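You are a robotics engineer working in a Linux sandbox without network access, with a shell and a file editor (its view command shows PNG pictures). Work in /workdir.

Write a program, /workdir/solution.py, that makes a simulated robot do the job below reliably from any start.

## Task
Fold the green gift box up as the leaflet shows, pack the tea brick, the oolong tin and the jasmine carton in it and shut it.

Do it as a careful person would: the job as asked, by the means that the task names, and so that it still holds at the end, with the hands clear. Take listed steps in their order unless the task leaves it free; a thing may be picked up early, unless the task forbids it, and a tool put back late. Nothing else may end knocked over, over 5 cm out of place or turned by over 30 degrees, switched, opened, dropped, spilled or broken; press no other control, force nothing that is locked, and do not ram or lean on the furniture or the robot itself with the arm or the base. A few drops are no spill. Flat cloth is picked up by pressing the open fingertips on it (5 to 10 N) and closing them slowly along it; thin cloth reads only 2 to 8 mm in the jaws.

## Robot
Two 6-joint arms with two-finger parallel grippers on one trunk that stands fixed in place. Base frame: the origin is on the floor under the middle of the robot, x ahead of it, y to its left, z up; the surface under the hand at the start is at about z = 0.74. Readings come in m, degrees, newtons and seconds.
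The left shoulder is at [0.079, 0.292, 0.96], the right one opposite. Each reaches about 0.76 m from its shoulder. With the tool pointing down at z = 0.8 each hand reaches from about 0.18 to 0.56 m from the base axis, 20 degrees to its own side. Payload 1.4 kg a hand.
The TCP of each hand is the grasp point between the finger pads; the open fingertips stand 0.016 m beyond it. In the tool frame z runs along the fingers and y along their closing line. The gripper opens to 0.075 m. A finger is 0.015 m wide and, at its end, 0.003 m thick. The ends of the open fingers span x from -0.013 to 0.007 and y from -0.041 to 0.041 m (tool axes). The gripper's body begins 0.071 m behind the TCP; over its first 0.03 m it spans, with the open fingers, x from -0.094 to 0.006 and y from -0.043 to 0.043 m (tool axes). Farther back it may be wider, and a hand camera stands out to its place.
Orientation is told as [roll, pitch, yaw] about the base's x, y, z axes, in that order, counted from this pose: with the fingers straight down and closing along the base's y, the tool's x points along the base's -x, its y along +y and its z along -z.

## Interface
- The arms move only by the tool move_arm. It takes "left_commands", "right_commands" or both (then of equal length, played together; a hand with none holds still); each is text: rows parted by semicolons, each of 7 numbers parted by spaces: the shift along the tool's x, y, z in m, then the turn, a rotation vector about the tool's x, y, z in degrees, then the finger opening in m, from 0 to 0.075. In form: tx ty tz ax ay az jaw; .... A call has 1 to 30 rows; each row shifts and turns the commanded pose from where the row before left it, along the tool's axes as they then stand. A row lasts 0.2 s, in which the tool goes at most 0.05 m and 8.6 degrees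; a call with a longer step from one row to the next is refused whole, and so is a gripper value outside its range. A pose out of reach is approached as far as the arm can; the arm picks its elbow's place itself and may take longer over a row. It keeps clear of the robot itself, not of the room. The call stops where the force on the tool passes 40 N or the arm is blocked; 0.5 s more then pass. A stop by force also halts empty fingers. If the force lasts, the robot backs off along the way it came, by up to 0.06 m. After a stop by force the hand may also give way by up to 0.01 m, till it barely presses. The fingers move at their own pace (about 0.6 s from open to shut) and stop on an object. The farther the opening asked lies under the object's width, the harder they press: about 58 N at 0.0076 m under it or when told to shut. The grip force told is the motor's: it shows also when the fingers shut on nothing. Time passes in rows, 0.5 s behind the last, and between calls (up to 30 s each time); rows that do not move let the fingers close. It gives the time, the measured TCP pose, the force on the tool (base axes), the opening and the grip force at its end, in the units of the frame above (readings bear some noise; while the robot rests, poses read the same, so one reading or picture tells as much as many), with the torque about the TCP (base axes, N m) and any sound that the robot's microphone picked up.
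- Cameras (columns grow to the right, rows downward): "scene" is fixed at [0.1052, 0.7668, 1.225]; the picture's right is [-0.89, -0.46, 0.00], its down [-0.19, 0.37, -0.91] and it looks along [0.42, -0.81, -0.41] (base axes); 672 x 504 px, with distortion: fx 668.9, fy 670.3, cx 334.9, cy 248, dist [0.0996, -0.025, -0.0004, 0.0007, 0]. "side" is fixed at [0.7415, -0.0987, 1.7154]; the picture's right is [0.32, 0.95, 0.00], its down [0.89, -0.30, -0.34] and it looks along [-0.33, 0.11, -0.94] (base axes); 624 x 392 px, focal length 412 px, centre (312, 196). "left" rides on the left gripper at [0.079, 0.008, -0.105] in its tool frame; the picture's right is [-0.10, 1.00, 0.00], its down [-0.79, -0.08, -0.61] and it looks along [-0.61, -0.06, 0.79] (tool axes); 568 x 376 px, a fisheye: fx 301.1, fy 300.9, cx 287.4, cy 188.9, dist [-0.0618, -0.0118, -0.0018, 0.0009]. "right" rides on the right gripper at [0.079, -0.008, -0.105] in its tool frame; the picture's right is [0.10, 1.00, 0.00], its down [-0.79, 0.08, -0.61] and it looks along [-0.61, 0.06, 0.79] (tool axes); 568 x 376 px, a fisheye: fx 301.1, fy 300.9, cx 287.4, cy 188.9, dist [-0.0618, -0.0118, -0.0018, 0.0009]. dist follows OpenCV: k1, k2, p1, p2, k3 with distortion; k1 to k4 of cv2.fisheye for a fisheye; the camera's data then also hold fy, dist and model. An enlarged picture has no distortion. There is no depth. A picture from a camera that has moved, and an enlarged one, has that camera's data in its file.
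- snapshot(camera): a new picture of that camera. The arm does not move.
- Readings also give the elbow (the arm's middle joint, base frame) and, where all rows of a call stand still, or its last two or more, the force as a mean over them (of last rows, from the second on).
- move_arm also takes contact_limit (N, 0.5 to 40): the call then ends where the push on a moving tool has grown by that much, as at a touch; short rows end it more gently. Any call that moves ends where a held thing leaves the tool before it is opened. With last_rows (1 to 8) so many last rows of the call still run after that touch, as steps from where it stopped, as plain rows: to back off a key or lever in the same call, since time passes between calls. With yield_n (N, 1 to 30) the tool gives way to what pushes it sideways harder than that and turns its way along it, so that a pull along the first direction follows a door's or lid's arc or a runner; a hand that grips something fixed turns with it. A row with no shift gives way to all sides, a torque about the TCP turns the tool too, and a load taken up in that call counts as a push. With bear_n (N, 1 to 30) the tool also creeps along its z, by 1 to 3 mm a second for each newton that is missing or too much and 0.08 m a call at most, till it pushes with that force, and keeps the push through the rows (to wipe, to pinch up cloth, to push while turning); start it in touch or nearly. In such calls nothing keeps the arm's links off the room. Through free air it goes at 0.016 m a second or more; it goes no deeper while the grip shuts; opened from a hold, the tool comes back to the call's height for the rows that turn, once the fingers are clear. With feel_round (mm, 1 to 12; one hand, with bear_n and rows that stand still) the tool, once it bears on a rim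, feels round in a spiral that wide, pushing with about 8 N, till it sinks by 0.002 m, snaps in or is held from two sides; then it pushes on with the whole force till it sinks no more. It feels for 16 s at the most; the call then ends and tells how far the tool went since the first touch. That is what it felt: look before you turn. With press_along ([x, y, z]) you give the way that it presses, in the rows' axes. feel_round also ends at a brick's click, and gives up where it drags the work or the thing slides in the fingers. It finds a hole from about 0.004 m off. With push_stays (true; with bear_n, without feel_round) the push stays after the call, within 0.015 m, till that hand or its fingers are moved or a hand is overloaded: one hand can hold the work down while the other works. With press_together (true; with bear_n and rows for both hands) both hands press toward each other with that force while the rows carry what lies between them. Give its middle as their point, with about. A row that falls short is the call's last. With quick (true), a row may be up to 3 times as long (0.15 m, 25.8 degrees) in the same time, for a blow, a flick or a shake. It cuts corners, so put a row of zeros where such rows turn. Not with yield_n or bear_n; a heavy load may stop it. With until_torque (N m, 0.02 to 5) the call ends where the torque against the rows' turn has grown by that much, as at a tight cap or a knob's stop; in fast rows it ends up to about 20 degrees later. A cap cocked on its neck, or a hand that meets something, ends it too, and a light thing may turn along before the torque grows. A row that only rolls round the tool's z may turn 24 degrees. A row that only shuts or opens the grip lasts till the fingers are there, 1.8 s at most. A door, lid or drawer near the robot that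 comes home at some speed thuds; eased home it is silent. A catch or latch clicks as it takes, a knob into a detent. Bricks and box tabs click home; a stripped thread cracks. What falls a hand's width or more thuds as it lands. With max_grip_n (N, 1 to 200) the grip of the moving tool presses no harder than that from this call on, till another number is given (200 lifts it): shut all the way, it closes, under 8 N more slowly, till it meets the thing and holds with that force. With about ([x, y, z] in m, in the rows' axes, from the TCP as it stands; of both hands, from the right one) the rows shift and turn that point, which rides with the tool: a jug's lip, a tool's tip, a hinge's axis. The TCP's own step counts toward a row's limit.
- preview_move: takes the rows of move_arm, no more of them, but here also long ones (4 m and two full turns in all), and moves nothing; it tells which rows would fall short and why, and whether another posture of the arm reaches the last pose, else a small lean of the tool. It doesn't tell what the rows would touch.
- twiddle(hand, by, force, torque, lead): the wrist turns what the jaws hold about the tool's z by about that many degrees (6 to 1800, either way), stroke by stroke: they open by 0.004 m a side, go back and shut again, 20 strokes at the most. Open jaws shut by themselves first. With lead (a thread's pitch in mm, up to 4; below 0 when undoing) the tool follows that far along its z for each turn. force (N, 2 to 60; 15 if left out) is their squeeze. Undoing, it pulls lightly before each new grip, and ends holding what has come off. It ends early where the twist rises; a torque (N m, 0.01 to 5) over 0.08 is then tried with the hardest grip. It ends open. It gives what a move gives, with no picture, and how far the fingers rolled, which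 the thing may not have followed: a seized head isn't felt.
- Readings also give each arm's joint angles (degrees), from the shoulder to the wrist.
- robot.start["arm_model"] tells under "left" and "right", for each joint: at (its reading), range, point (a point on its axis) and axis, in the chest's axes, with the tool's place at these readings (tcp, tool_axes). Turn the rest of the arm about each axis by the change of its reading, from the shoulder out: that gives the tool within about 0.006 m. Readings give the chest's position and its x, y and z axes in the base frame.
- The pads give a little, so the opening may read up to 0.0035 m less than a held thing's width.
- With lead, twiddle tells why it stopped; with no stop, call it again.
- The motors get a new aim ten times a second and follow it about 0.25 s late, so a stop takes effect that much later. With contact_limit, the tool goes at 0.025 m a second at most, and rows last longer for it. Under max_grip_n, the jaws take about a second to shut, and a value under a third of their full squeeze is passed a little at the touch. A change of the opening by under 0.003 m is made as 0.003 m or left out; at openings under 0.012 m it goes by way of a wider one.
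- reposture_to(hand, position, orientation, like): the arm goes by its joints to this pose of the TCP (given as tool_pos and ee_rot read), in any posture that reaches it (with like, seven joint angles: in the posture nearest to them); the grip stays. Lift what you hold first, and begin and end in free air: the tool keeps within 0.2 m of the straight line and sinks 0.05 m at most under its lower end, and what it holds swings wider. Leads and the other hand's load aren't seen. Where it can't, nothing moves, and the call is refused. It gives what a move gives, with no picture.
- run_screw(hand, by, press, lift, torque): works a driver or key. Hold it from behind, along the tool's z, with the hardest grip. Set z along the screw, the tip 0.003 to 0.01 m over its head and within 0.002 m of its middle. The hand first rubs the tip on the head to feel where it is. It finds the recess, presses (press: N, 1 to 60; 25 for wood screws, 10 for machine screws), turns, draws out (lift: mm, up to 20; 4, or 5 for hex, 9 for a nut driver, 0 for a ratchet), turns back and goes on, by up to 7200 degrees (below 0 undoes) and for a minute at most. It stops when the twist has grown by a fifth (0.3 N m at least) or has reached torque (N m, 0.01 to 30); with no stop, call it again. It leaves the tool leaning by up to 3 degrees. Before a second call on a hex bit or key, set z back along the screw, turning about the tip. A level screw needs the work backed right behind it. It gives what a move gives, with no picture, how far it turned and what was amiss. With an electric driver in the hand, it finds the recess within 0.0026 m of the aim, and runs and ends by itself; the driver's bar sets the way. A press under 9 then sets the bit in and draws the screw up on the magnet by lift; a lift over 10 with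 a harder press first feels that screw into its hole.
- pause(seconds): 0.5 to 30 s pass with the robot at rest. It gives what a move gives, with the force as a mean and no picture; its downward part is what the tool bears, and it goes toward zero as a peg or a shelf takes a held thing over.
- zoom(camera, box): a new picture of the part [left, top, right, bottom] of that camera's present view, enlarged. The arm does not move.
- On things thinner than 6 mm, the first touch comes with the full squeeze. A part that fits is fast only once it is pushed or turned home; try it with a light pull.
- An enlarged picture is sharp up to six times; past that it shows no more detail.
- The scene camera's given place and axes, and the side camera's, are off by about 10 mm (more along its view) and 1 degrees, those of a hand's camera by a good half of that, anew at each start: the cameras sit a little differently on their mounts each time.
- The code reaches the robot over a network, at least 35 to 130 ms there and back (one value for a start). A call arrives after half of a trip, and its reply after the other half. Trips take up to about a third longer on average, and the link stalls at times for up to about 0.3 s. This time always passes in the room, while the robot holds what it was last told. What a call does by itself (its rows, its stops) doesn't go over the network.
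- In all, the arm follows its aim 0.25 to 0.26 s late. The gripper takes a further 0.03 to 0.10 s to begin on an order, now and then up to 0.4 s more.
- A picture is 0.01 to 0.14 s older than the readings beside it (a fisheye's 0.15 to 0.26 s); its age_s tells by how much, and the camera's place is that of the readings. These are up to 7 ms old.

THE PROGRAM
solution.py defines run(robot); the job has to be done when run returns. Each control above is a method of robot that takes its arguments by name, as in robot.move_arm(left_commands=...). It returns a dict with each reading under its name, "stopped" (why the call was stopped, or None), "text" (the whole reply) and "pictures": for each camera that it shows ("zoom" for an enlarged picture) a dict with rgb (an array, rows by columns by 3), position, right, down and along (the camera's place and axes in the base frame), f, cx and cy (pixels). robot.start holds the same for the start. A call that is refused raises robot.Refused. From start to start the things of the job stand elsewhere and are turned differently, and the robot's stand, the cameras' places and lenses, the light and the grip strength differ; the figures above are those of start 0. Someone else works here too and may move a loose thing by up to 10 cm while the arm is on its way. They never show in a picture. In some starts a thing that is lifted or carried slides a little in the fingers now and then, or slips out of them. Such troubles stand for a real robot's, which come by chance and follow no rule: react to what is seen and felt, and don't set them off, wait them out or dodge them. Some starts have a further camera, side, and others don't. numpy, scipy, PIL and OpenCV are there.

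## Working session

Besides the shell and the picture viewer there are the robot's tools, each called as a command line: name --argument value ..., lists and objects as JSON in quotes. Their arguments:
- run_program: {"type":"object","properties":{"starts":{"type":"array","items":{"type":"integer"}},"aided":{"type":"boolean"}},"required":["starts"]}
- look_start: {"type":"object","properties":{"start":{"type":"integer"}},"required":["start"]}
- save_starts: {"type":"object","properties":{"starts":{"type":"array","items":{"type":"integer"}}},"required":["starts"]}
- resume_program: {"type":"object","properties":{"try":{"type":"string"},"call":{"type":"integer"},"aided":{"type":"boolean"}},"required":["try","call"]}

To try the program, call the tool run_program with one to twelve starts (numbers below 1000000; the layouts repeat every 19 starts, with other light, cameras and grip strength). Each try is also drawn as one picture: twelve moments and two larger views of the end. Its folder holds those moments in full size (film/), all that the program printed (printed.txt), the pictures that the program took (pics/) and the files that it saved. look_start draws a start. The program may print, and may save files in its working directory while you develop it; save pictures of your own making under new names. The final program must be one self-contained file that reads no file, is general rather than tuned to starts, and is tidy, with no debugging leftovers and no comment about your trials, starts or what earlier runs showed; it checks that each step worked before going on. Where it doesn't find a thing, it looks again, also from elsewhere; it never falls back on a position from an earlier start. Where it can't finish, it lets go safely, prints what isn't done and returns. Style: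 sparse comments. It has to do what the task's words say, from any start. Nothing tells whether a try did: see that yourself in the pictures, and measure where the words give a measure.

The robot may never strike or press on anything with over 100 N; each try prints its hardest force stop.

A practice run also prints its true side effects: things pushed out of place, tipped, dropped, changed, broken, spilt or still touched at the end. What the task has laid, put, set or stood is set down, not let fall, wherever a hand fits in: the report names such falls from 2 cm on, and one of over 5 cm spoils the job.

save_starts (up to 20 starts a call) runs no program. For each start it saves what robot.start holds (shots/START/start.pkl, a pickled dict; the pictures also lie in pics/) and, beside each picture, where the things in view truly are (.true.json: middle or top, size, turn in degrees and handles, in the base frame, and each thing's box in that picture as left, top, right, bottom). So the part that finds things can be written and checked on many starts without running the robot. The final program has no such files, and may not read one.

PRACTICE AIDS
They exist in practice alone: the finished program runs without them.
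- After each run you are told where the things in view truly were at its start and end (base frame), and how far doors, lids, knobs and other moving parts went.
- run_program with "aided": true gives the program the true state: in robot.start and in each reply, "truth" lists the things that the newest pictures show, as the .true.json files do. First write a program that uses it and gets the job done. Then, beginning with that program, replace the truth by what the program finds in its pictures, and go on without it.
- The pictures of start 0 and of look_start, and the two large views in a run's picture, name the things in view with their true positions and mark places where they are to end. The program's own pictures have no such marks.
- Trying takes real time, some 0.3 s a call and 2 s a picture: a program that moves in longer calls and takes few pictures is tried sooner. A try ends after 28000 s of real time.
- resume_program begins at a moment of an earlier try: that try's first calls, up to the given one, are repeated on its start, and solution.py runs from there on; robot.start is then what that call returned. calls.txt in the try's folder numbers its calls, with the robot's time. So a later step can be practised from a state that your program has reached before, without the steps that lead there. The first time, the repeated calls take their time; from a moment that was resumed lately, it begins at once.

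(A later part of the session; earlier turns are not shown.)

```bash
cd /workdir/dev; cat s6_job.py s7_fold.py
```

```text
class Job(Rig):
    def __init__(self, robot):
        super().__init__(robot)
        self.box, self.angles = np.eye(4), dict.fromkeys(NAMES, 0.)
        self.calibration = Calibration(self)

    def shoot(self, camera):
        """A picture and the camera's best known pose in the base frame."""
        picture = Picture(self.call('snapshot', camera=camera)['pictures'][camera])
        if camera not in self.arms:
            return picture, picture.pose
        arm = self.arms[camera]
        return picture, arm.pose @ inv(arm.chain.fk(arm.q)) @ picture.pose @ twist(arm.mount)

    def obstacles(self, hand):
        """Points on the box, the table, the robot's trunk and the other arm."""
        other = self.arms[LEFT if hand == RIGHT else RIGHT]
        middles, radii = other.spheres(other.q)
        shell = middles[:, None] + radii[:, None, None] * np.r_[np.eye(3), -np.eye(3)]
        return cKDTree(np.r_[apply(self.box, box_points(self.angles)), shell.reshape(-1, 3), FURNITURE])

    def clearance(self, hand, q, obstacles):
        middles, radii = self.arms[hand].spheres(q)
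        return (np.minimum(obstacles.query(middles)[0], middles[:, 2] - TABLE - 0.02) - radii).min()

    def route(self, hand, way):
        """Joint poses that lead to the waypoint, over the box if the straight way is not clear."""
        arm, obstacles, best = self.arms[hand], self.obstacles(hand), (-1, None)

        def detours(M):
            x, y, z = apply(M, TIP)
            lifted, high = pose(p=(0, 0, 0.07)) @ M, Way(rot(Y, -35) @ DOWN, (np.clip(x, 0.34, 0.45), y, TABLE + 0.27)).pose
            return [], [lifted], [high], [lifted, high]

        for rise in detours(arm.pose):
            for fall in detours(way.pose):
                stops = [arm.q]
                for M in rise + fall[::-1] + [way.pose]:
                    stops.append(arm.solve(M, stops[-1]))
                    if stops[-1] is None:
                        break
                else:
                    gaps = [self.clearance(hand, q, obstacles) for a, b in zip(stops, stops[1:]) for q in np.linspace(a, b, 9)]
                    gap = min(min(gaps) - min(gaps[0], gaps[-1], 0.02), 0) - 0.0005 * len(stops)
                    best = max(best, (gap, stops[1:]), key=lambda option: option[0])
                    if gap > -0.0025:
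                        return best[1]
        return best[1]

    def travel(self, ways):
        """Moves free hands to their waypoints."""
        paths = {}
        for hand, way in ways.items():
            arm, stops = self.arms[hand], self.route(hand, way)
            if stops is None:
                raise GiveUp(f'the {hand} hand cannot reach a pose that it needs')
            arm.target = stops[-1]
            paths[hand] = [(q, arm.jaw) for q in stops[:-1]] + [(stops[-1], arm.jaw if way.jaw is None else way.jaw)]
        return self.play(paths, step=0.04, turn=8)

    def park(self, *hands):
        return self.travel({h: Way(DOWN, (0.27, 0.40 * self.arms[h].side, 0.98)) for h in hands})

    def view_flat(self, hand):
        picture, camera = self.shoot(hand)
        camera = inv(self.box) @ camera
        best = (None, None, 0)
        for nudge in ((0, 0), (.08, 0), (-.08, 0), (0, .08), (0, -.08)):
            fit = fit_flat(picture, fit_flat(picture, camera @ twist(np.r_[0, 0, 0, nudge, 0]))[0], (8, 5, 3, 3))
            best = max(best, fit, key=lambda f: f[2])
            if best[2] > 350:
                break
        if best[2] > 200:
            self.calibration.add(hand, picture, *best[:2])
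        return best[2]

    def viewpoint(self, hand, target, yaw, lean, pitch, distance):
        """The tool pose from which the hand's camera looks at the target."""
        side = self.arms[hand].side
        R = rot(X, -lean * side) @ rot(Y, pitch) @ rot(Z, -yaw * side) @ DOWN
        return Way(R, target - R @ (-0.61, 0, 0.79) * distance, at=(0.079, 0, -0.105))

    def calibrate(self, count):
        for hand, arm in self.arms.items():
            done = 0
            for view in VIEWPOINTS:
                for pull in (0, 0.06, 0.12):
                    way = self.viewpoint(hand, apply(self.box, CENTROID) + pull * arm.side * Y, *view)
                    if arm.solve(way.pose) is not None and way.pose[0, 3] > 0.2:
                        done += self.go({hand: way}, step=0.04, turn=8, hold=1) and self.view_flat(hand) > 200
                        break
                if done == count:
                    break
            self.park(hand)

    def finger(self, hand, p, force=(0, 0, 0), lean=25):
        """Shut fingers that point down at p (base frame), leaning to their own side."""
        return Way(attitude((0.15, -self.arms[hand].side * np.tan(np.radians(lean)), -1), -X), p, force, jaw=0)

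    def slide_blank(self, goal):
        """One stroke of two fingertips that takes the flat blank toward the goal."""
        start, turn = self.box, wrap(yaw_of(goal) - yaw_of(self.box))
        share = 1 / np.ceil(abs(turn) / 46 + 1e-6)
        first, last = apply(start, CENTROID), apply(goal, CENTROID)
        track = [pose(rot(Z, yaw_of(start) + turn * u), first + (last - first) * u) @ pose(p=-CENTROID)
                 for u in np.linspace(0, share, 6)]
        spots = np.array([apply(M, SPOTS) for M in track])
        off = np.abs(spots[..., 0] - 0.39).max(0)
        apart = (spots[:, :, None, 1] - spots[:, None, :, 1]).min(0)
        pair = np.unravel_index(np.argmax(np.minimum(apart, 0.24) - 0.2 * apart - 1.2 * np.maximum(off[:, None], off)), apart.shape)
        down, drag = {}, {}
        for hand, k in zip((LEFT, RIGHT), pair):
            line = spots[:, k]
            down[hand] = [self.finger(hand, line[0] + 0.06 * Z), self.finger(hand, line[0] + 0.012 * Z)]
            drag[hand] = [self.finger(hand, line[0], -5 * Z)]
            drag[hand] += [self.finger(hand, b, unit(b - a) * 2.5 - 5 * Z) for a, b in zip(line, line[1:])]
        self.go(down)
        self.go({hand: ways[0] for hand, ways in drag.items()}, step=0.01)
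        before = np.array([arm.place() for arm in self.arms.values()])
        self.go(drag, step=0.012)
        after = np.array([arm.place() for arm in self.arms.values()])
        self.go({hand: [self.finger(hand, p + 0.002 * Z), self.finger(hand, p + 0.06 * Z)]
                 for hand, p in zip(self.arms, after)}, step=0.015)
        a, b = before[1] - before[0], after[1] - after[0]
        R = rot(Z, np.degrees(np.arctan2(b[1], b[0]) - np.arctan2(a[1], a[0])))
        self.calibration.moved(pose(R, (after.mean(0) - R @ before.mean(0)) * (1, 1, 0)) @ start)


FURNITURE = np.array([(x, y, z) for y in np.arange(-0.37, 0.38, 0.02) for x, z in ((0.15, 0.85), (0.15, 0.875), (0.15, 0.9), (0.12, 0.9))])
SPOTS = np.array([(x, y, 0.003) for x, y in [(0, -.08), (0, 0), (0, .08), (0, .16), (0, .2), (0, .24)]]
                 + [(s * x, y, 0.003) for s in (-1, 1) for x, y in
                    [(.06, -.08), (.06, 0), (.06, .08), (.06, .14), (.06, .19), (.05, .24), (.12, -.025), (.12, .025), (.18, -.02), (.18, .02)]])
VIEWPOINTS = [(20, 35, -5, .27), (60, 15, 0, .24), (125, 0, -15, .27), (80, -15, 0, .25), (40, -10, 20, .26),
              (-25, 0, 15, .28), (0, 10, 15, .24), (110, 15, -30, .33), (60, 30, -20, .3), (45, 25, -20, .35)]
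class Folder(Job):
    def crease(self, name):
        return Crease(self.box, name, self.angles)

    def pinch(self, hand, name, length, tilt, pitch=0, x=0.):
        """Takes a lying panel between its crease and its edge and tips the hand to raise it."""
        crease, arm = self.crease(name), self.arms[hand]
        inside = min((OPEN - length) * 0.6, 0.013)

        def way(tip, width, inside, press=0., lift=0., jaw=None, share=0.):
            R = crease.astride(90 + tip, pitch)
            inner = finger(R, -crease.out, width)
            way = Way(R, crease.point(180, inside, x) + (HALF + lift) * Z, -press * Z, jaw, inner)
            way.at = inner + (TIP - inner) * share
            return way

        self.go({hand: [way(-3, OPEN, inside, lift=0.065, jaw=OPEN), way(-3, OPEN, inside, lift=0.004)]})
        self.settle(hand)
        self.go({hand: way(-3, OPEN, inside, 22, share=0.2)}, step=0.01)
        self.go({hand: way(-3, length + inside - 0.002, inside - 0.002, 22, jaw=0.03, share=0.2)}, hold=5, max_grip_n=16)
        held = arm.width > length * np.cos(np.radians(self.angles[name])) - 0.008
        for tip, grip in ((10, 16), (tilt, 22 if tilt > 16 else 16)):
            held = held and self.go({hand: way(tip, arm.width, 0.003, 21)}, step=0.005, turn=3, max_grip_n=grip)
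        if held:
            self.call('pause', seconds=4)
        else:
            tilt = 0
        self.go({hand: way(tilt, OPEN, 0.006, 2, jaw=OPEN)}, hold=2)
        self.go({hand: [way(0, OPEN, inside, lift=0.01), way(0, OPEN, inside, lift=0.08)]}, max_grip_n=200)
        return held

    def sweep(self, hand, crease, start, end, way, force=0., inward=0., stride=10):
        """Pushes a panel round along way(angle), harder wherever it lags, and tells how far it got."""
        arm, angle = self.arms[hand], start
        for _ in range(20):
            asked = min(angle + stride, end + 1)
            aim, normal = way(asked), crease.ray(asked + 90)
            aim.force = force * (normal - inward * crease.ray(asked))
            if not self.go({hand: aim}, step=0.012):
                break
            lag = (apply(aim.pose, aim.at) - arm.place(aim.at)) @ normal
            angle = asked - np.degrees(lag / crease.radius(arm.place(aim.at)))
            if angle > end - 1.5 or arm.push(aim.at) @ normal > 20:
                break
            force = max(force + min(lag / arm.give(normal, aim.at), 4), 0)
        return angle

    def fold_back_wall(self, end):
        """The left hand holds the base while the right one gets under the lid and lays the back wall over."""
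        crease, rest = self.crease('back'), self.angles['back']
        lying = rest < 45

        def holder(lift, press=0.):
            spot = crease.point(180, 0.07 if lying else 0.097, 0.01)
            return Way(crease.astride(124 if lying else 142, 10), spot + (HALF + lift) * Z, -press * Z, 0)

        def under(radius, angle, tool, force=0., gap=0.):
            return Way(crease.astride(tool, 10), crease.point(angle, radius, 0.01, 0.004 + gap), force * crease.ray(angle + 90), 0)

        def pusher(angle, radius=0.046, force=0., gap=0.):
            return under(radius, angle, np.interp(angle, (65, 110, 155), (28, 32, 68)), force, gap)

        self.go({LEFT: [holder(0.08), holder(0.01)]})
        self.go({LEFT: holder(0, 12 if lying else 9)}, step=0.01)
        if lying:
            self.go({RIGHT: [under(0.25, 18, 40), under(0.235, 2.2, 40)]})
            self.settle(RIGHT)
            self.go({RIGHT: [under(0.2, 2.2, 40), under(0.185, 15, 33, 2), under(0.15, 35, 28, 2),
                             under(0.09, 52, 25, 2), pusher(65, 0.036, 2)]}, step=0.015)
        else:
            self.go({RIGHT: [under(0.2, 30, 35), pusher(rest, 0.045, gap=0.02), pusher(rest, gap=0.005)]})
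            self.settle(RIGHT)
        reached = self.sweep(RIGHT, crease, max(rest, 70), 122 if lying else end, pusher)
        self.call('pause', seconds=4 if lying else 8)
        self.go({RIGHT: [pusher(angle) for angle in np.linspace(reached, 60, 6)] + [under(0.2, 30, 35)]}, step=0.015)
        self.go({LEFT: [holder(0.002), holder(0.06)]}, step=0.015)

    def fold_front_wall(self, end):
        """The left hand takes the front wall by its faces and lays it over; the right one keeps the box from sliding."""
        crease, back, rest = self.crease('front'), self.crease('back'), self.angles['front']

        def grip(angle, radius=0.043, jaw=0., down=0.):
            return Way(crease.astride(max(angle, 38), 22), crease.point(angle, radius, 0.015), -down * Z, jaw)

        def pusher(angle, tool=None, jaw=0.03):
            R = crease.astride(tool or np.interp(angle, (120, 155), (95, 72)), 22)
            return Way(R, crease.point(angle, 0.046, 0.015, 0.002), jaw=jaw, at=finger(R, crease.out, jaw))

        def stop(gap, lift, force=(0, 0, 0)):
            return Way(back.astride(33, 10), back.point(0, 0.004 + gap, 0.015) + lift * Z, force, 0)

        self.go({LEFT: [grip(max(rest, 50), 0.12, 0.026), grip(rest, 0.075, 0.026), grip(rest, jaw=0.026)],
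                 RIGHT: [stop(0.12, 0.1), stop(0.03, 0.02), stop(0.008, 0.004)]})
        self.settle(LEFT, RIGHT)
        self.go({LEFT: grip(max(rest, 38), down=4)}, hold=4)
        self.go({LEFT: [grip(a, down=np.interp(a, (40, 90, 118), (5, 8, 12))) for a in np.linspace(max(rest, 38), 118, 7)]},
                step=0.008, turn=5)
        self.go({RIGHT: [stop(0, 0.002, -2 * back.out), stop(0, 0, -3 * back.out - 6 * Z)]}, step=0.005)
        self.go({LEFT: [pusher(120, 116, 0.012), pusher(120, 116, 0.012), pusher(122)]}, turn=5)
        reached = self.sweep(LEFT, crease, 122, end, pusher, 1.5, 0.15)
        self.call('pause', seconds=8)
        self.go({LEFT: [pusher(a) for a in np.linspace(reached, 95, 5)] + [grip(90, jaw=0.03), grip(90, 0.1, 0.03)]}, step=0.012)
        self.go({RIGHT: [stop(0.006, 0.006), stop(0.12, 0.1)]})

    def at(self, x, y, z=0.):
        return apply(self.box, (x, y, z))

    def aim(self, along, stalk):
        return attitude(self.box[:3, :3] @ along, self.box[:3, :3] @ stalk)

    def turn_box(self, goal):
        """The right hand takes the front wall by its faces and slides the box round to the goal."""
        crease, start = self.crease('front'), self.box
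        turn = wrap(yaw_of(goal) - yaw_of(start))

        def way(share, lift=0., jaw=0.):
            box = pose(rot(Z, turn * share) @ start[:3, :3], start[:3, 3] + share * (goal - start)[:3, 3])
            spot = apply(box @ inv(start), crease.point(self.angles['front'], 0.042)) + 0.04 * box[:3, 0]
            return Way(attitude(-Z, box[:3, 0]), spot + lift * Z, jaw=jaw)

        self.travel({RIGHT: way(0, 0.06, 0.035)})
        self.go({RIGHT: way(0, jaw=0.035)})
        self.settle(RIGHT)
        self.jaws(RIGHT, 0)
        held = self.arms[RIGHT].width > 0.001
        if held:
            self.go({RIGHT: [way(u) for u in np.linspace(0, 1, 6)]}, step=0.015, turn=6)
            self.box = goal
        self.jaws(RIGHT, 0.035)
        self.go({RIGHT: way(float(held), 0.09, 0.035)})
        return held

    def hold_side(self, side):
        """The hand on this side pins the lying side wall; returns the ways that let go again."""
        hand = RIGHT if side > 0 else LEFT
        ways = [Way(self.aim(-Z, -Y), self.at(side * 0.185, 0, z), jaw=0.04) for z in (0.12, 0.012, 0.003)]
        self.travel({hand: ways[0]})
        self.go({hand: ways[1]})
        self.go({hand: Way(self.aim(-Z, -Y), self.at(side * 0.185, 0, 0.003), -9 * Z)}, step=0.01)
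        return {hand: ways[::-1]}

    def fold_ear(self, name, end, nudge=False):
        """A fingertip swings the ear round past its place, so that it springs back to a right angle."""
        (kind, side), crease, rest = name, self.crease(name), self.angles[name]
        hand, back = RIGHT if side > 0 else LEFT, kind == 'back ear'

        def way(angle, gap=0., lift=0.):
            yaw = np.interp(angle, (-25, 60, 152), (-10, 5, 42) if back else (5, -5, -15))
            roll = np.interp(angle, (60, 152), (-45, -63)) if back else 0
            along = rot(Z, -yaw * side) @ rot(Y, -side * (43 if back else 55)) @ (-side * X)
            R = self.aim(along, rot(along, roll * side) @ Z)
            p = crease.point(angle, 0.038, 0.028 + lift, np.interp(angle, (0, 90), (0.014, 0.005)) + gap)
            return Way(R, p, jaw=0)

        self.travel({hand: way(rest, 0.03, 0.06)})
        self.go({hand: way(rest, 0.015)})
        self.go({hand: [way(a) for a in np.linspace(rest, end, 10)]}, step=0.012)
        self.settle(hand)
        self.call('pause', seconds=7)
        self.go({hand: [way(a) for a in np.linspace(end, 80, 5)] + [way(70, 0.02, 0.08)]}, step=0.015)


def finger(R, toward, width):
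    """The inside of that fingertip which lies on the side `toward`, in tool axes."""
    return TIP + Y * np.sign(R[:, 1] @ toward) * width / 2
```

```bash
cd /workdir/dev; cat s3_flat.py s5_cal.py dbg.py x8.py x2.py mk.sh tr.sh dry.py
```

```text
def greenness(rgb):
    a = rgb.astype(np.float32)
    return (a[..., 1] - a[..., 0]) / (a[..., 1] + a[..., 0] + 12)


def find_blank(views):
    """Rough pose of the flat blank from (picture, camera pose) pairs, and how well it matches."""
    cell = 0.005
    xs, ys = np.arange(-0.1, 0.95, cell), np.arange(-0.65, 0.65, cell)
    grid = np.stack([*np.meshgrid(xs, ys, indexing='ij'), np.full((len(xs), len(ys)), TABLE)], -1)
    vote = np.zeros(grid.shape[:2], np.float32)
    for picture, camera in views:
        seen = np.nan_to_num(sample(greenness(picture.rgb), picture.project(grid, camera)))
        vote += np.clip(seen / 0.1, -1, 1)
    vote, best = np.clip(vote, -1, 1), (-1, None)
    for yaw in range(0, 360, 3):
        shape = np.zeros((117, 117), np.uint8)
        for *_, outline in PANELS.values():
            corners = outline @ rot(Z, yaw)[:2, :2].T / cell + 58
            cv2.fillPoly(shape, [np.round(corners[:, ::-1]).astype(np.int32)], 1)
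        rim = cv2.dilate(shape, np.ones((11, 11), np.uint8)) - shape
        template = (shape / shape.sum() - rim / rim.sum()).astype(np.float32) / 2
        _, score, _, (j, i) = cv2.minMaxLoc(cv2.matchTemplate(vote, template, cv2.TM_CCORR))
        if score > best[0]:
            best = score, flat_pose(xs[i + 58], ys[j + 58], yaw)
    return best[::-1]


def fit_flat(picture, camera, widths=(25, 16, 10, 6, 4, 3, 3)):
    """Refines the camera's pose in the box frame on the flat blank's outline: pose, information, inliers."""
    cut = EDGE_ACROSS < 0
    P, D = EDGE_POINT[cut] + HALF * Z, EDGE_DIR[cut]
    smooth = cv2.GaussianBlur(picture.rgb.astype(np.float32), (0, 0), 0.6)
    contrast, green, rows = smooth[..., 1] - smooth[..., 0], greenness(smooth), np.arange(len(P))
    for width in widths:
        uv = picture.project(P, camera)
        normal = unit(picture.project(P + D * 1e-3, camera) - uv + 1e-9) @ [[0, 1], [-1, 0]]
        normal *= np.sign(((picture.project(P + np.cross(D, Z) * 1e-3, camera) - uv) * normal).sum(1))[:, None]
        steps = np.arange(-width - 2, width + 2.1, 0.5)
        line = uv[:, None] + normal[:, None] * steps[:, None]
        profile, hue, steps = np.nan_to_num(sample(contrast, line)), sample(green, line), steps[4:-4]
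        drop = profile[:, 3:-5] - profile[:, 5:-3]
        score = np.where((hue[:, :-8] > 0.10) & (hue[:, 8:] < 0.06), drop, 0) * np.exp(-0.5 * (steps / width) ** 2)
        j = np.clip(score.argmax(1), 1, len(steps) - 2)
        a, b, c = drop[rows, j - 1], drop[rows, j], drop[rows, j + 1]
        found = score[rows, j] > 2
        if found.sum() < 20:
            return camera, None, 0
        err = (steps[j] + 0.5 * np.clip(0.5 * (a - c) / np.minimum(a - 2 * b + c, -1e-6), -1, 1))[found]
        J = np.array([((picture.project(P, camera @ twist(v)) - uv) * normal).sum(1) for v in np.eye(6) * 1e-5])
        J, x = J.T[found] / 1e-5, np.zeros(6)
        for _ in range(6):
            weight = 1 / (1 + ((err - J @ x) / (width / 5)) ** 2) ** 2
            info = J.T @ (J * weight[:, None])
            x = np.linalg.solve(info + np.diag([1e4] * 3 + [4e2] * 3) * width, J.T @ (weight * err))
        camera = camera @ twist(x)
    return camera, info, int((np.abs(err - J @ x) < 1.2).sum())


class Calibration:
    """Joint offsets, camera mounts and the blank's poses, from the hand cameras' views of the flat blank."""
    SPREAD = np.r_[[0.05] * 6, 0.004, 0.004, 0.012, [0.008] * 3]

    def __init__(self, rig):
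        self.rig, self.views, self.places, self.guesses = rig, [], [], []

    def moved(self, guess):
        self.places.append(np.r_[guess[:2, 3], np.radians(yaw_of(guess))])
        self.guesses.append(self.places[-1])
        self.rig.box = guess

    def add(self, hand, picture, camera, info):
        arm = self.rig.arms[hand]
        spread = np.linalg.inv(info + np.eye(6)) * 4 + np.diag([0.0006] * 3 + [0.002] * 3) ** 2
        whiten = np.linalg.cholesky(np.linalg.inv(spread)).T
        self.views.append((arm, arm.q, inv(arm.chain.fk(arm.q)) @ picture.pose, camera, whiten, len(self.places) - 1))
        self.solve()

    def solve(self):
        left, right = self.rig.arms[LEFT], self.rig.arms[RIGHT]

        def residuals(x):
            out = []
            for arm, q, mount, camera, whiten, place in self.views:
                own, (bx, by, yaw) = x[:12] if arm is left else x[12:24], x[25 + 3 * place:28 + 3 * place]
                seen = flat_pose(bx, by, np.degrees(yaw), x[24]) @ camera
                out.append(whiten @ untwist(inv(seen) @ arm.chain.fk(q + own[:6]) @ mount @ twist(own[6:])))
            return np.concatenate(out)

        x = np.r_[left.offset, left.mount, right.offset, right.mount, self.rig.box[2, 3], np.ravel(self.places)]
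        prior = np.r_[np.zeros(24), TABLE, np.ravel(self.guesses)]
        firm = np.r_[self.SPREAD, self.SPREAD, 0.0005, [0.05, 0.05, 0.1] * len(self.places)] ** -2
        for _ in range(2):
            r = residuals(x)
            J = np.array([residuals(x + d) - r for d in np.eye(len(x)) * 1e-6]).T / 1e-6
            weight = np.ones(len(r))
            for _ in range(8):
                step = -np.linalg.solve(J.T @ (J * weight[:, None]) + np.diag(firm), J.T @ (weight * r) + firm * (x - prior))
                self.misfit = ((r + J @ step).reshape(-1, 6) ** 2).mean(1)
                weight = np.repeat(1 / (1 + self.misfit / 4), 6)
            x = x + step
        left.offset, left.mount, right.offset, right.mount = x[:24].reshape(4, 6)
        self.places = list(x[25:].reshape(-1, 3))
        bx, by, yaw = self.places[-1]
        self.rig.box = flat_pose(bx, by, np.degrees(yaw), x[24])


import pickle, time
np.set_printoptions(suppress=True, precision=4, linewidth=200)
CEN={'back wall':(0,.083),'front wall':(0,-.083),'left outer wall':(-.1225,0),'right outer wall':(.1225,0),'left wall top':(-.1548,0),'right wall top':(.1548,0),'left inner wall':(-.1866,0),'right inner wall':(.1866,0),'lid':(0,.1645),'left front ear':(-.1137,-.0817),'right front ear':(.1137,-.0817),'left back ear':(-.1137,.0817),'right back ear':(.1137,.0817)}
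TN={'front wall':'front','back wall':'back','lid':'lid','tuck flap':'tuck'}
for w,s in (('left',-1),('right',1)):
    for a,b in (('front ear','front ear'),('back ear','back ear'),('outer wall','outer'),('wall top','top'),('inner wall','inner'),('lid wing','wing')): TN[w+' '+a]=(b,s)
def short(n): return n if isinstance(n,str) else 'LR'[n[1]>0]+{'front ear':'fe','back ear':'be'}.get(n[0],n[0][:3])
def fm(v,k='%.1f'): return ' '.join(k%x for x in np.ravel(v))
TOP=[c for c in (globals().get(n) for n in ('Job','Folder','Packer','Task')) if c][-1]
KEEP=['tr','fix','angles','fixed','home','items','reach']
class Dbg(TOP):
    def __init__(s,robot):
        s.n=0;s.trace=[];s.log=[];s.tr={};s.live={};s.sides=['side'];super().__init__(robot);s.take(robot.start)
    def take(s,r):
        if r.get('truth'):
            s.live={t['name'].replace('green gift box ',''):t for t in r['truth']};s.tr.update(s.live)
    def call(s,control,**a):
        r=super().call(control,**a);s.n+=1;s.take(r)
        s.log.append(dict(n=s.n,control=control,args=a,reply={k:v for k,v in r.items() if k!='pictures'},box=s.box.copy(),extra={k:__import__('copy').deepcopy(getattr(s,k)) for k in KEEP if hasattr(s,k)},arms={h:dict(q=x.q,goal=x.goal,target=x.target,offset=x.offset,mount=x.mount,jaw=x.jaw,width=x.width) for h,x in s.arms.items()}))
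        x=[l for l in r['text'].split('\n') if l.strip() and not l.startswith(('left_','right_','chest','clock')) and 'joints allow' not in l and 'stops so far' not in l]
        if x and control=='move_arm': print('TEXT #%d'%s.n,[l[:230] for l in x])
        return r
    def play(s,paths,**k):
        ok=super().play(paths,**k);f=__import__('sys')._getframe(1)
        while f.f_code.co_name in ('go','jaws','settle','<lambda>','sweep','travel'): f=f.f_back
        s.trace.append('#%d %s:%d '%(s.n,f.f_code.co_name,f.f_lineno)+' '.join('%s %s f %s g%.0f'%(h[0],fm(1e3*apply(inv(s.box),s.arms[h].place()),'%.0f'),fm(s.arms[h].push()@s.box[:3,:3],'%.0f'),1e3*s.arms[h].width) for h in paths)+('' if ok else ' STOP')+' | '+s.state())
        return ok
    def cheat(s,tag=''):
        s.call('snapshot',camera='scene');L=s.live
        if 'side' in s.sides: s.call('snapshot',camera='side');s.live={**L,**s.live}
        s.live={**s.tr,**s.live}
        T=s.true_box()
        if not hasattr(s,'fix'): s.fix=s.box[:3,3]-T[:3,3]
        s.box=pose(p=s.fix)@T;s.angles.update(s.true_angles());print(tag,'#%d'%s.n,fm(T[:2,3]*1e3,'%.0f'),'%.0f'%yaw_of(T),s.state())
    def true_box(s):
        b=s.tr['green gift box'];return flat_pose(*b['centre'][:2],b['yaw'])
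    def true_angles(s): return {TN[n]:t['now'] for n,t in s.tr.items() if n in TN}
    def state(s):
        o='';b=s.live.get('green gift box')
        if b:
            d=apply(inv(s.box),b['centre']+getattr(s,'fix',np.zeros(3)))-[0,0,HALF];y=wrap(b['yaw']-yaw_of(s.box))
            if np.abs(d).max()>0.0015 or abs(y)>1 or b['tilt']>0: o='BOX %s y%.0f t%.0f '%(fm(d*1e3,'%.0f'),y,b['tilt'])
        return o+' '.join('%s=%.0f'%(short(TN[n]),t['now']) for n,t in sorted(s.live.items()) if n in TN and abs(t['now'])>1.5)
    def show(s,h,tag='',at=TIP):
        print(tag,'#%d'%s.n,h[0],fm(1e3*apply(inv(s.box),s.arms[h].place(at)),'%.0f'),'| f',fm(s.arms[h].push(at)@s.box[:3,:3],'%.0f'),'g%.0f'%(1e3*s.arms[h].width),s.state())
    def peek(s,c,p=(0,0,0.03),w=0.35):
        if not hasattr(s,'cams'): s.cams={}
        cam=s.cams.get(c) or s.call('snapshot',camera=c)['pictures'][c];s.cams[c]=cam
        d=apply(s.box,p)-cam['position'];u=cam['cx']+cam['f']*(d@cam['right'])/(d@cam['along']);v=cam['cy']+cam['f']*(d@cam['down'])/(d@cam['along'])
        H,W=cam['rgb'].shape[:2];w=w*cam['f']/(d@cam['along']);h=w*H/W
        u=np.clip(u,w/2,W-w/2);v=np.clip(v,h/2,H-h/2)
        return s.call('zoom',camera=c,box=[float(x) for x in (u-w/2,v-h/2,u+w/2,v+h/2)])
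    def save(s): open('trace.txt','w').write('\n'.join(s.trace)+'\n');pickle.dump(dict(log=s.log,model=s.robot.start.get('arm_model')),open('log.pkl','wb'))
RESUME=None
class Proxy:
    def __init__(s,r,start): s._r=r;s.start=start
    def __getattr__(s,k): return getattr(s._r,k)
def run(robot):
    if RESUME: robot=Proxy(robot,{**RESUME['reply'],**robot.start,'arm_model':RESUME['model'],'chest position':[0,0,0.96]})
    b=Dbg(robot)
    if RESUME:
        b.take(RESUME['reply']);b.take(robot._r.start);e=RESUME['e'];b.n=e['n'];b.box=e['box'];b.__dict__.update({k:v for k,v in e.get('extra',{}).items() if k!='tr'});b.tr={**e.get('extra',{}).get('tr',{}),**b.tr}
        for h,a in b.arms.items(): a.__dict__.update({k:v for k,v in e['arms'][h].items() if k not in ('q','width')})
    try: main(b)
    except GiveUp as e: print('GIVEUP',e,[(f.name,f.lineno) for f in __import__('traceback').extract_tb(e.__traceback__)][1:])
    finally: b.save()
def main(b):
    b.cheat()
    print(b.turn_box(flat_pose(.37,0,-90,b.box[2,3])));b.park(RIGHT);b.cheat('turned');b.peek('scene')
    for side in (1,-1):
        h=RIGHT if side>0 else LEFT
        up=b.hold_side(-side)
        for kind in ('back ear','front ear'):
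            b.fold_ear((kind,side),152)
        b.go(up);b.park(LEFT,RIGHT);b.cheat('ears');b.peek('scene');b.peek('side')
def rep(b,t):
    T_=b.true_box();print(t,'#%d'%b.n,'est',fm(b.box[:3,3]*1e3),'%.1f'%yaw_of(b.box),'true',fm(T_[:2,3]*1e3),'%.0f'%yaw_of(T_),'misfit',fm(b.calibration.misfit))
def main(b):
    b.park(LEFT,RIGHT)
    B,score=find_blank([b.shoot('scene')])
    b.calibration.moved(B);b.calibrate(3);rep(b,'first')
    goal=flat_pose(0.38,0.0,180)
    for i in range(4):
        if np.linalg.norm((b.box-goal)[:2,3])<0.012 and abs(wrap(yaw_of(b.box)-180))<4: break
        b.slide_blank(goal);rep(b,'slid')
        b.park(LEFT,RIGHT);b.calibrate(1);rep(b,'seen')
    b.calibrate(7);rep(b,'cal')
    print('STATE',dict(box=b.box.round(5).tolist(),**{h:np.r_[a.offset,a.mount].round(5).tolist() for h,a in b.arms.items()}))
#!/bin/bash
# mk.sh FILE [RUN CALL]
cd /workdir/dev; cat s[0-9]*_*.py dbg.py xlib.py $1 > ../solution.py
if [ -n "$2" ]; then python3 - $2 $3 >> ../solution.py <<'P'
import sys,glob,pickle,base64,zlib
L=pickle.load(open(glob.glob('/workdir/runs/%03d_*'%int(sys.argv[1]))[0]+'/log.pkl','rb'));n=int(sys.argv[2])
e=[x for x in L['log'] if x['n']==n][0];r={}
for x in L['log']:
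    if x['n']<=n: r.update(x['reply'])
r['truth']=list({t['name']:t for x in L['log'] if x['n']<=n for t in x['reply'].get('truth') or []}.values())
print('RESUME=pickle.loads(__import__("zlib").decompress(__import__("base64").b64decode(%r)))'%base64.b64encode(zlib.compress(pickle.dumps(dict(e=e,reply=r,model=L['model'])))).decode())
P
fi
python3 -c "import ast;ast.parse(open('../solution.py').read())"
#!/bin/bash
d=$(ls -d /workdir/runs/* | sort | tail -1); cat $d/trace.txt | sed 's/fold_//;s/_wall//' | awk -v a=${1:-0} -v b=${2:-99999} '{n=substr($1,2)+0; if(n>=a&&n<=b) print}' | cut -c1-${3:-170}
# dry run of solution.py on a kinematic stand-in: finds python errors and unreachable poses
import sys,pickle,numpy as np,io,contextlib,os
os.chdir('/tmp');G={};exec(open('/workdir/solution.py').read(),G);globals().update({k:v for k,v in G.items() if not k.startswith('__')})
S=pickle.load(open('/workdir/shots/1/start.pkl','rb'))
class Fake:
    class Refused(Exception): pass
    def __init__(s):
        s.start=dict(S);R=G['RESUME']
        if R: s.start.update(R['reply']);s.start['arm_model']=R['model']
        s.a={h:Arm(h,s.start) for h in (LEFT,RIGHT)}
        if R:
            for h in s.a: s.a[h].q=R['e']['arms'][h]['goal']
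        s.M={h:a.chain.fk(a.q) for h,a in s.a.items()}
    def reply(s,text=''):
        r=dict(text=text,stopped=None,pictures={})
        for h,a in s.a.items():
            M=a.chain.fk(a.q);r[h+'_tool_pos']=M[:3,3];r[h+'_ee_rot']=Rotation.from_matrix(M[:3,:3]@DOWN).as_euler('xyz',degrees=True)
            r[h+'_joint angles']=np.insert(np.degrees(a.q),2,0);r[h+'_grip_width']=a.width;r[h+'_finger_force']=10;r[h+'_contact_force']=[0,0,0]
        return r
    def move_arm(s,left_commands=None,right_commands=None,**k):
        t=''
        for h,c in ((LEFT,left_commands),(RIGHT,right_commands)):
            for row in (c or '').split(';') if c else []:
                v=np.array(row.split(),float);assert 0<=v[6]<=.075 and np.linalg.norm(v[:3])<=.05 and np.linalg.norm(v[3:6])<=8.6,v
                s.M[h]=s.M[h]@twist(np.r_[v[:3],np.radians(v[3:6])]);a=s.a[h];a.q,m=a.chain.ik(s.M[h],a.q);a.width=max(v[6],.003)
                if m>1e-3: t=h+' hand out of reach';s.M[h]=a.chain.fk(a.q)
        return s.reply(t)
    def snapshot(s,camera): return {**s.reply(),'pictures':{camera:S['pictures'][camera]}}
    def zoom(s,camera,box): return {**s.reply(),'pictures':{'zoom':S['pictures']['scene']}}
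    def pause(s,seconds): return s.reply()
class A(dict):
    def __missing__(s,k): return float(sys.argv[1]) if len(sys.argv)>1 else 40.
G['Dbg'].true_angles=lambda s:A();G['Dbg'].true_box=lambda s:s.box
buf=io.StringIO()
try:
    with contextlib.redirect_stdout(buf): G['run'](Fake())
finally:
    L=buf.getvalue().split('\n');bad=[i for i,l in enumerate(L) if 'GIVEUP' in l or 'TEXT' in l]
    print('dry: %d lines'%len(L),[L[max(i-1,0)][:60]+' >> '+L[i][:150] for i in bad[:4]])
```

```bash
cd /workdir/dev; cat off.py t8.py t9.py v.py; ls ../runs | tail -30
```

```text
# offline: solution parts + collision model
import glob,pickle,json,os,sys
for f in sorted(glob.glob('/workdir/dev/s[0-9]*_*.py')): exec(open(f).read())
exec(open('/workdir/dev/dbg.py').read());exec(open('/workdir/dev/xlib.py').read())
from scipy.spatial import cKDTree,ConvexHull
from mont import mont
def load(f):
    p=json.load(open(f[:-4]+'.json'));p['rgb']=cv2.imread(f)[...,::-1].copy();return p
def rundir(n=None):
    return sorted(glob.glob('/workdir/runs/*'),key=lambda s:int(os.path.basename(s).split('_')[0]))[-1] if n is None else glob.glob(f'/workdir/runs/{n:03d}_*')[0]
def pics(n,kind=''): return sorted(glob.glob(rundir(n)+f'/pics/*{kind}.png'),key=lambda s:int(os.path.basename(s).split('_')[0]))
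def getlog(n=None): return pickle.load(open(rundir(n)+'/log.pkl','rb'))
def start(i): return pickle.load(open(f'/workdir/shots/{i}/start.pkl','rb'))
def hullpts(V,d=0.005):
    V=np.array(V,float);H=ConvexHull(V);out=[]
    for s in H.simplices:
        a,b,c=V[s];n=int(max(np.linalg.norm(b-a),np.linalg.norm(c-a),np.linalg.norm(c-b))/d)+1
        out+=[a+(b-a)*i/n+(c-a)*j/n for i in range(n+1) for j in range(n+1-i)]
    out=np.array(out);_,k=np.unique(np.round(out/(d*0.5)).astype(int),axis=0,return_index=True)
    return np.r_[out[k],V]
def cyl(a,b,r,d=0.008):
    a,b=np.array(a,float),np.array(b,float);z=unit(b-a);x=unit(np.cross(z,[.3,.5,.8]));y=np.cross(z,x);t=np.arange(0,6.283,d/r)
    ring=np.outer(np.cos(t),x)+np.outer(np.sin(t),y)
    return np.concatenate([p+ring*r for p in np.linspace(a,b,int(np.linalg.norm(b-a)/d)+2)]+[p+ring[::2]*r*k for p in (a,b) for k in (.3,.65)])
def box3(x,y,z): return [(a,b,c) for a in x for b in y for c in z]
TH=lambda z:np.interp(16-z,[0,26,60,71],[2.4,6.5,21,22])
def fing(poly): return hullpts([(x/1e3,y/1e3,z/1e3) for x,z in poly for y in (0,TH(z))],0.003)
FING=np.r_[fing([(5.5,16),(-6,16),(-38,-10),(6,-10)]),fing([(6,-10),(-38,-10),(-60,-27),(-60,-55),(7,-55)]),fing([(-60,-27),(-94,-39),(-94,-55),(-60,-55)])]
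BODY=np.r_[hullpts(box3((-.094,.006),(-.043,.043),(-.055,-.082)),.007),cyl((-.044,0,-.082),(-.044,0,-.195),.029),cyl((-.02,0,-.118),(.08,0,-.118),.005,.005),
   hullpts(np.array(box3((-.012,.012),(-.012,.012),(-.012,.012)))@rot(Y,38).T+(.087,0,-.116),.006)]
def handpts(M,jaw): return apply(M,np.r_[FING+(0,jaw/2,0),FING*(1,-1,1)-(0,jaw/2,0),BODY])
def armpts(ch,q,jaw):
    M,J,P=ch.full(q);A=J[3:].T;c=apply(M,(-.044,0,-.165));up=unit(P[3]-c);f=unit(P[3]-P[2]);n=np.cross(f,A[3]);
    return np.r_[handpts(M,jaw),cyl(c+A[4]*np.sign(A[4]@(P[4]-c))*0.028,c+A[4]*np.sign(A[4]@(P[4]-c))*0.068,.031),cyl(c+unit(P[4]-c)*.045,P[3]+unit(P[4]-c)*.02,.025),
        cyl(P[3]-A[3]*.036,P[3]+A[3]*.036,.032),cyl(P[2]+n*.045,P[3],.033,.012),cyl(P[1],P[2],.04,.015)]
def paneldist(P,ang):
    "P in box frame -> {panel: signed distance}"
    F=panel_frames(ang);out={}
    for n,(_,_,_,poly) in PANELS.items():
        Q=apply(inv(F[n]),P);dz=np.abs(Q[:,2]-HALF)-HALF;k=dz<0.03
        if not k.any(): continue
        Q=Q[k,:2];a=poly.astype(float);e=np.roll(a,-1,0)-a;t=np.clip(((Q[:,None]-a)*e).sum(2)/(e*e).sum(1),0,1)
        d=np.linalg.norm(Q[:,None]-a-t[...,None]*e,axis=2).min(1)
        y0,y1=a[:,1],(a+e)[:,1];cr=((y0>Q[:,1:])!=(y1>Q[:,1:]))&(Q[:,:1]<a[:,0]+e[:,0]*(Q[:,1:]-y0)/np.where(e[:,1]==0,1,e[:,1]))
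        d=np.where(cr.sum(1)%2==1,-d,d);z=dz[k]
        out[n]=np.where((d<0)&(z<0),np.maximum(d,z),np.hypot(np.maximum(d,0),np.maximum(z,0))).min()
    return out
def trunkdist(P):
    d=np.maximum(np.abs(P-(0.06,0,0.875))-(0.09,0.37,0.025),0);return np.linalg.norm(d,axis=1).min()
S8=start(8);ARMS={h:Arm(h,S8) for h in (LEFT,RIGHT)}
def check(B,ways,ang={},tag='',near=0.006,quiet=False):
    pts={};o=[];res={}
    for h,w in ways.items():
        a=ARMS[h];q,miss=a.chain.ik(w.pose,a.target)
        if miss>1e-3: q,miss=a.chain.ik(w.pose,a.chain.rest)
        if miss>1e-3: o.append(f'{h[0]} UNREACH {miss*1e3:.0f} q {fm(np.degrees(q),"%.0f")}');res[h]=None;continue
        a.target=q;P=armpts(a.chain,q,w.jaw or 0);qc=q+a.lead(q,w.force,w.at);pts[h]=np.r_[P,armpts(a.chain,qc,w.jaw or 0)] if w.force.any() else P;mar=np.degrees(np.minimum(qc-a.chain.limits[:,0],a.chain.limits[:,1]-qc))
        nb=len(FING)*2;D=paneldist(apply(inv(B),P[:nb+len(BODY)]),ang);tr=trunkdist(pts[h][np.linalg.norm(pts[h][:,:2]-(.07,.3*a.side),axis=1)>.11]);zb=P[nb:,2].min()-TABLE
        res[h]=dict(q=q,mar=mar,D=D,trunk=tr,zb=zb,zf=P[:nb,2].min()-TABLE)
        o.append(f'{h[0]} q {fm(np.degrees(q),"%.0f")} mar {mar.min():.0f} trunk {tr*1e3:.0f} z {res[h]["zf"]*1e3:.0f}/{zb*1e3:.0f} xmax {P[:,0].max():.2f} '+' '.join(f'{short(n)}:{d*1e3:.0f}' for n,d in D.items() if d<near))
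    if len(pts)==2: res['gap']=cKDTree(pts[LEFT]).query(pts[RIGHT][::3])[0].min();o.append('gap %.0f'%(1e3*res['gap']))
    if not quiet: print(tag,' | '.join(o))
    return res
def draw(B,ways,ang,eye=(-.3,-.35,.3),size=420):
    e=np.array(eye);z=unit(np.array([0,0.02,.05])-e);x=unit(np.cross(z,Z));C=pose(np.c_[x,np.cross(z,x),z],e);im=np.full((size,size,3),235,np.uint8);items=[]
    pr=lambda P:(lambda Q:(Q[:,:2]/Q[:,2:]*size*1.3+size/2,Q[:,2]))(apply(inv(C),P));F=panel_frames(ang)
    for n,(_,_,_,poly) in PANELS.items():
        g=np.stack(np.meshgrid(np.arange(poly[:,0].min(),poly[:,0].max(),.0012),np.arange(poly[:,1].min(),poly[:,1].max(),.0012)),-1).reshape(-1,2)
        d=np.array([cv2.pointPolygonTest(poly,(float(a),float(b)),True) for a,b in g]);g=g[d>=0];d=d[d>=0]
        uv,dep=pr(apply(F[n],np.c_[g,np.full(len(g),HALF)]));sh=90+110*abs(F[n][:3,2]@unit([.3,-.5,.8]))
        items+=[(b,tuple(a.astype(int)),(60,sh,60) if dd>.0012 else (0,40,0)) for a,b,dd in zip(uv,dep,d)]
    for h,w in ways.items():
        a=ARMS[h];q,_=a.chain.ik(w.pose,a.target);uv,dep=pr(apply(inv(B),armpts(a.chain,q,w.jaw or 0)))
        items+=[(b,tuple(a.astype(int)),(200,60,60) if h==LEFT else (60,60,200)) for a,b in zip(uv,dep) if b>0.05]
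    for _,p,c in sorted(items,key=lambda t:-t[0]): cv2.circle(im,p,1,c,-1)
    return im
from off import *
ang={'front':88,'back':78}
for s in (-1,1): ang['front ear',s]=-20;ang['back ear',s]=-25
for h in (LEFT,RIGHT):
 for sg in (1,-1):
  for yaw,x,y in ((180,.385,-.02),(225,.378,-.01),(270,.37,0)):
    B=flat_pose(x,y,yaw);ex=B[:3,0]*sg
    for xx in (-.05,.05): check(B,{h:Way(attitude(-Z,ex),apply(B,(xx,-.054,.035)),jaw=0)},ang,'turn %d %d %.2f'%(sg,yaw,xx))
from off import *
import sys
L=getlog(int(sys.argv[1]));h=sys.argv[2];a,b=map(int,sys.argv[3:5])
ch=Chain(L['model'][h],np.array([0,0,.96]))
for e in L['log']:
    if a<=e['n']<=b and e['control']=='move_arm':
        A=e['arms'][h];B=inv(e['box']);f=lambda q:B@ch.fk(q+A['offset'])
        o=[]
        for k in ('q','target','goal'):
            M=f(A[k]);o.append(k+' '+fm(1e3*apply(M,TIP),'%.0f')+' z '+fm(M[:3,2],'%.2f'))
        print(e['n'],' | '.join(o),'| tau',fm(STIFFNESS*(A['goal']-A['q']),'%.2f'),'F',e['reply'][h+'_contact_force'])
import sys,glob,os
from mont import *
a=sys.argv[1:]
d=sorted(glob.glob('/workdir/runs/*'),key=lambda s:int(os.path.basename(s).split('_')[0]))[-1] if not a or a[0]=='.' else glob.glob(f'/workdir/runs/{int(a[0]):03d}_*')[0]
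f=sorted(glob.glob(d+'/pics/*.png'),key=lambda s:int(os.path.basename(s).split('_')[0]))
f=[x for x in f if not os.path.basename(x).startswith('000')]
if len(a)>1: f=eval('f['+a[1]+']') if ':' in a[1] else [x for x in f if int(os.path.basename(x).split('_')[0]) in eval('['+a[1]+']')]
cols=int(a[2]) if len(a)>2 else 3;sc=float(a[3]) if len(a)>3 else 0.7
ims=[(255*(cv2.imread(x)/255.)**0.7).astype(np.uint8) for x in f]
mont(ims,cols,sc,'/workdir/view/a.png',[os.path.basename(x)[:-4] for x in f]);print(d,len(f))
013_start8
014_start8
015_start8
016_start8
017_start1
018_start1
019_start1
020_start1
021_start1
022_start1
023_start1
024_start1
025_start1
026_start1
027_start1
028_start1
029_start1
030_start1
031_start1
032_start1
033_start1
034_start1
035_start1
036_start1
037_start1
038_start1
039_start1
040_start1
041_start1
042_start1
```

```bash
cd /workdir/dev; cat xlib.py | head -60; cat mont.py; ls ../runs/042_start1 ../runs/042_start1/pics; python3 v.py 42 0:6 3 0.7
```

```text
import cv2,numpy as np,sys,os
def mont(files,cols,scale,out,labels=None):
    ims=[]
    for i,f in enumerate(files):
        im=cv2.imread(f) if isinstance(f,str) else f
        if im is None: im=np.zeros((100,100,3),np.uint8)
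        im=cv2.resize(im,None,fx=scale,fy=scale,interpolation=cv2.INTER_AREA if scale<1 else cv2.INTER_CUBIC)
        if labels: cv2.putText(im,str(labels[i]),(5,20),0,0.6,(0,255,255),2)
        ims.append(im)
    h=max(i.shape[0] for i in ims);w=max(i.shape[1] for i in ims)
    rows=(len(ims)+cols-1)//cols
    M=np.zeros((rows*h,cols*w,3),np.uint8)
    for k,im in enumerate(ims):
        r,c=divmod(k,cols);M[r*h:r*h+im.shape[0],c*w:c*w+im.shape[1]]=im
    cv2.imwrite(out,M)
../runs/042_start1:
calls.txt
film
film.png
log.pkl
pics
printed.txt
solution.py
trace.txt

../runs/042_start1/pics:
224_scene.json
224_scene.png
225_scene.json
225_scene.png
226_side.json
226_side.png
236_scene.json
236_scene.png
237_side.json
237_side.png
238_scene.json
238_scene.png
239_zoom.json
239_zoom.png
259_scene.json
259_scene.png
260_side.json
260_side.png
261_zoom.json
261_zoom.png
262_side.json
262_side.png
263_zoom.json
263_zoom.png
283_scene.json
283_scene.png
284_side.json
284_side.png
285_zoom.json
285_zoom.png
286_zoom.json
286_zoom.png
/workdir/runs/042_start1 6
```

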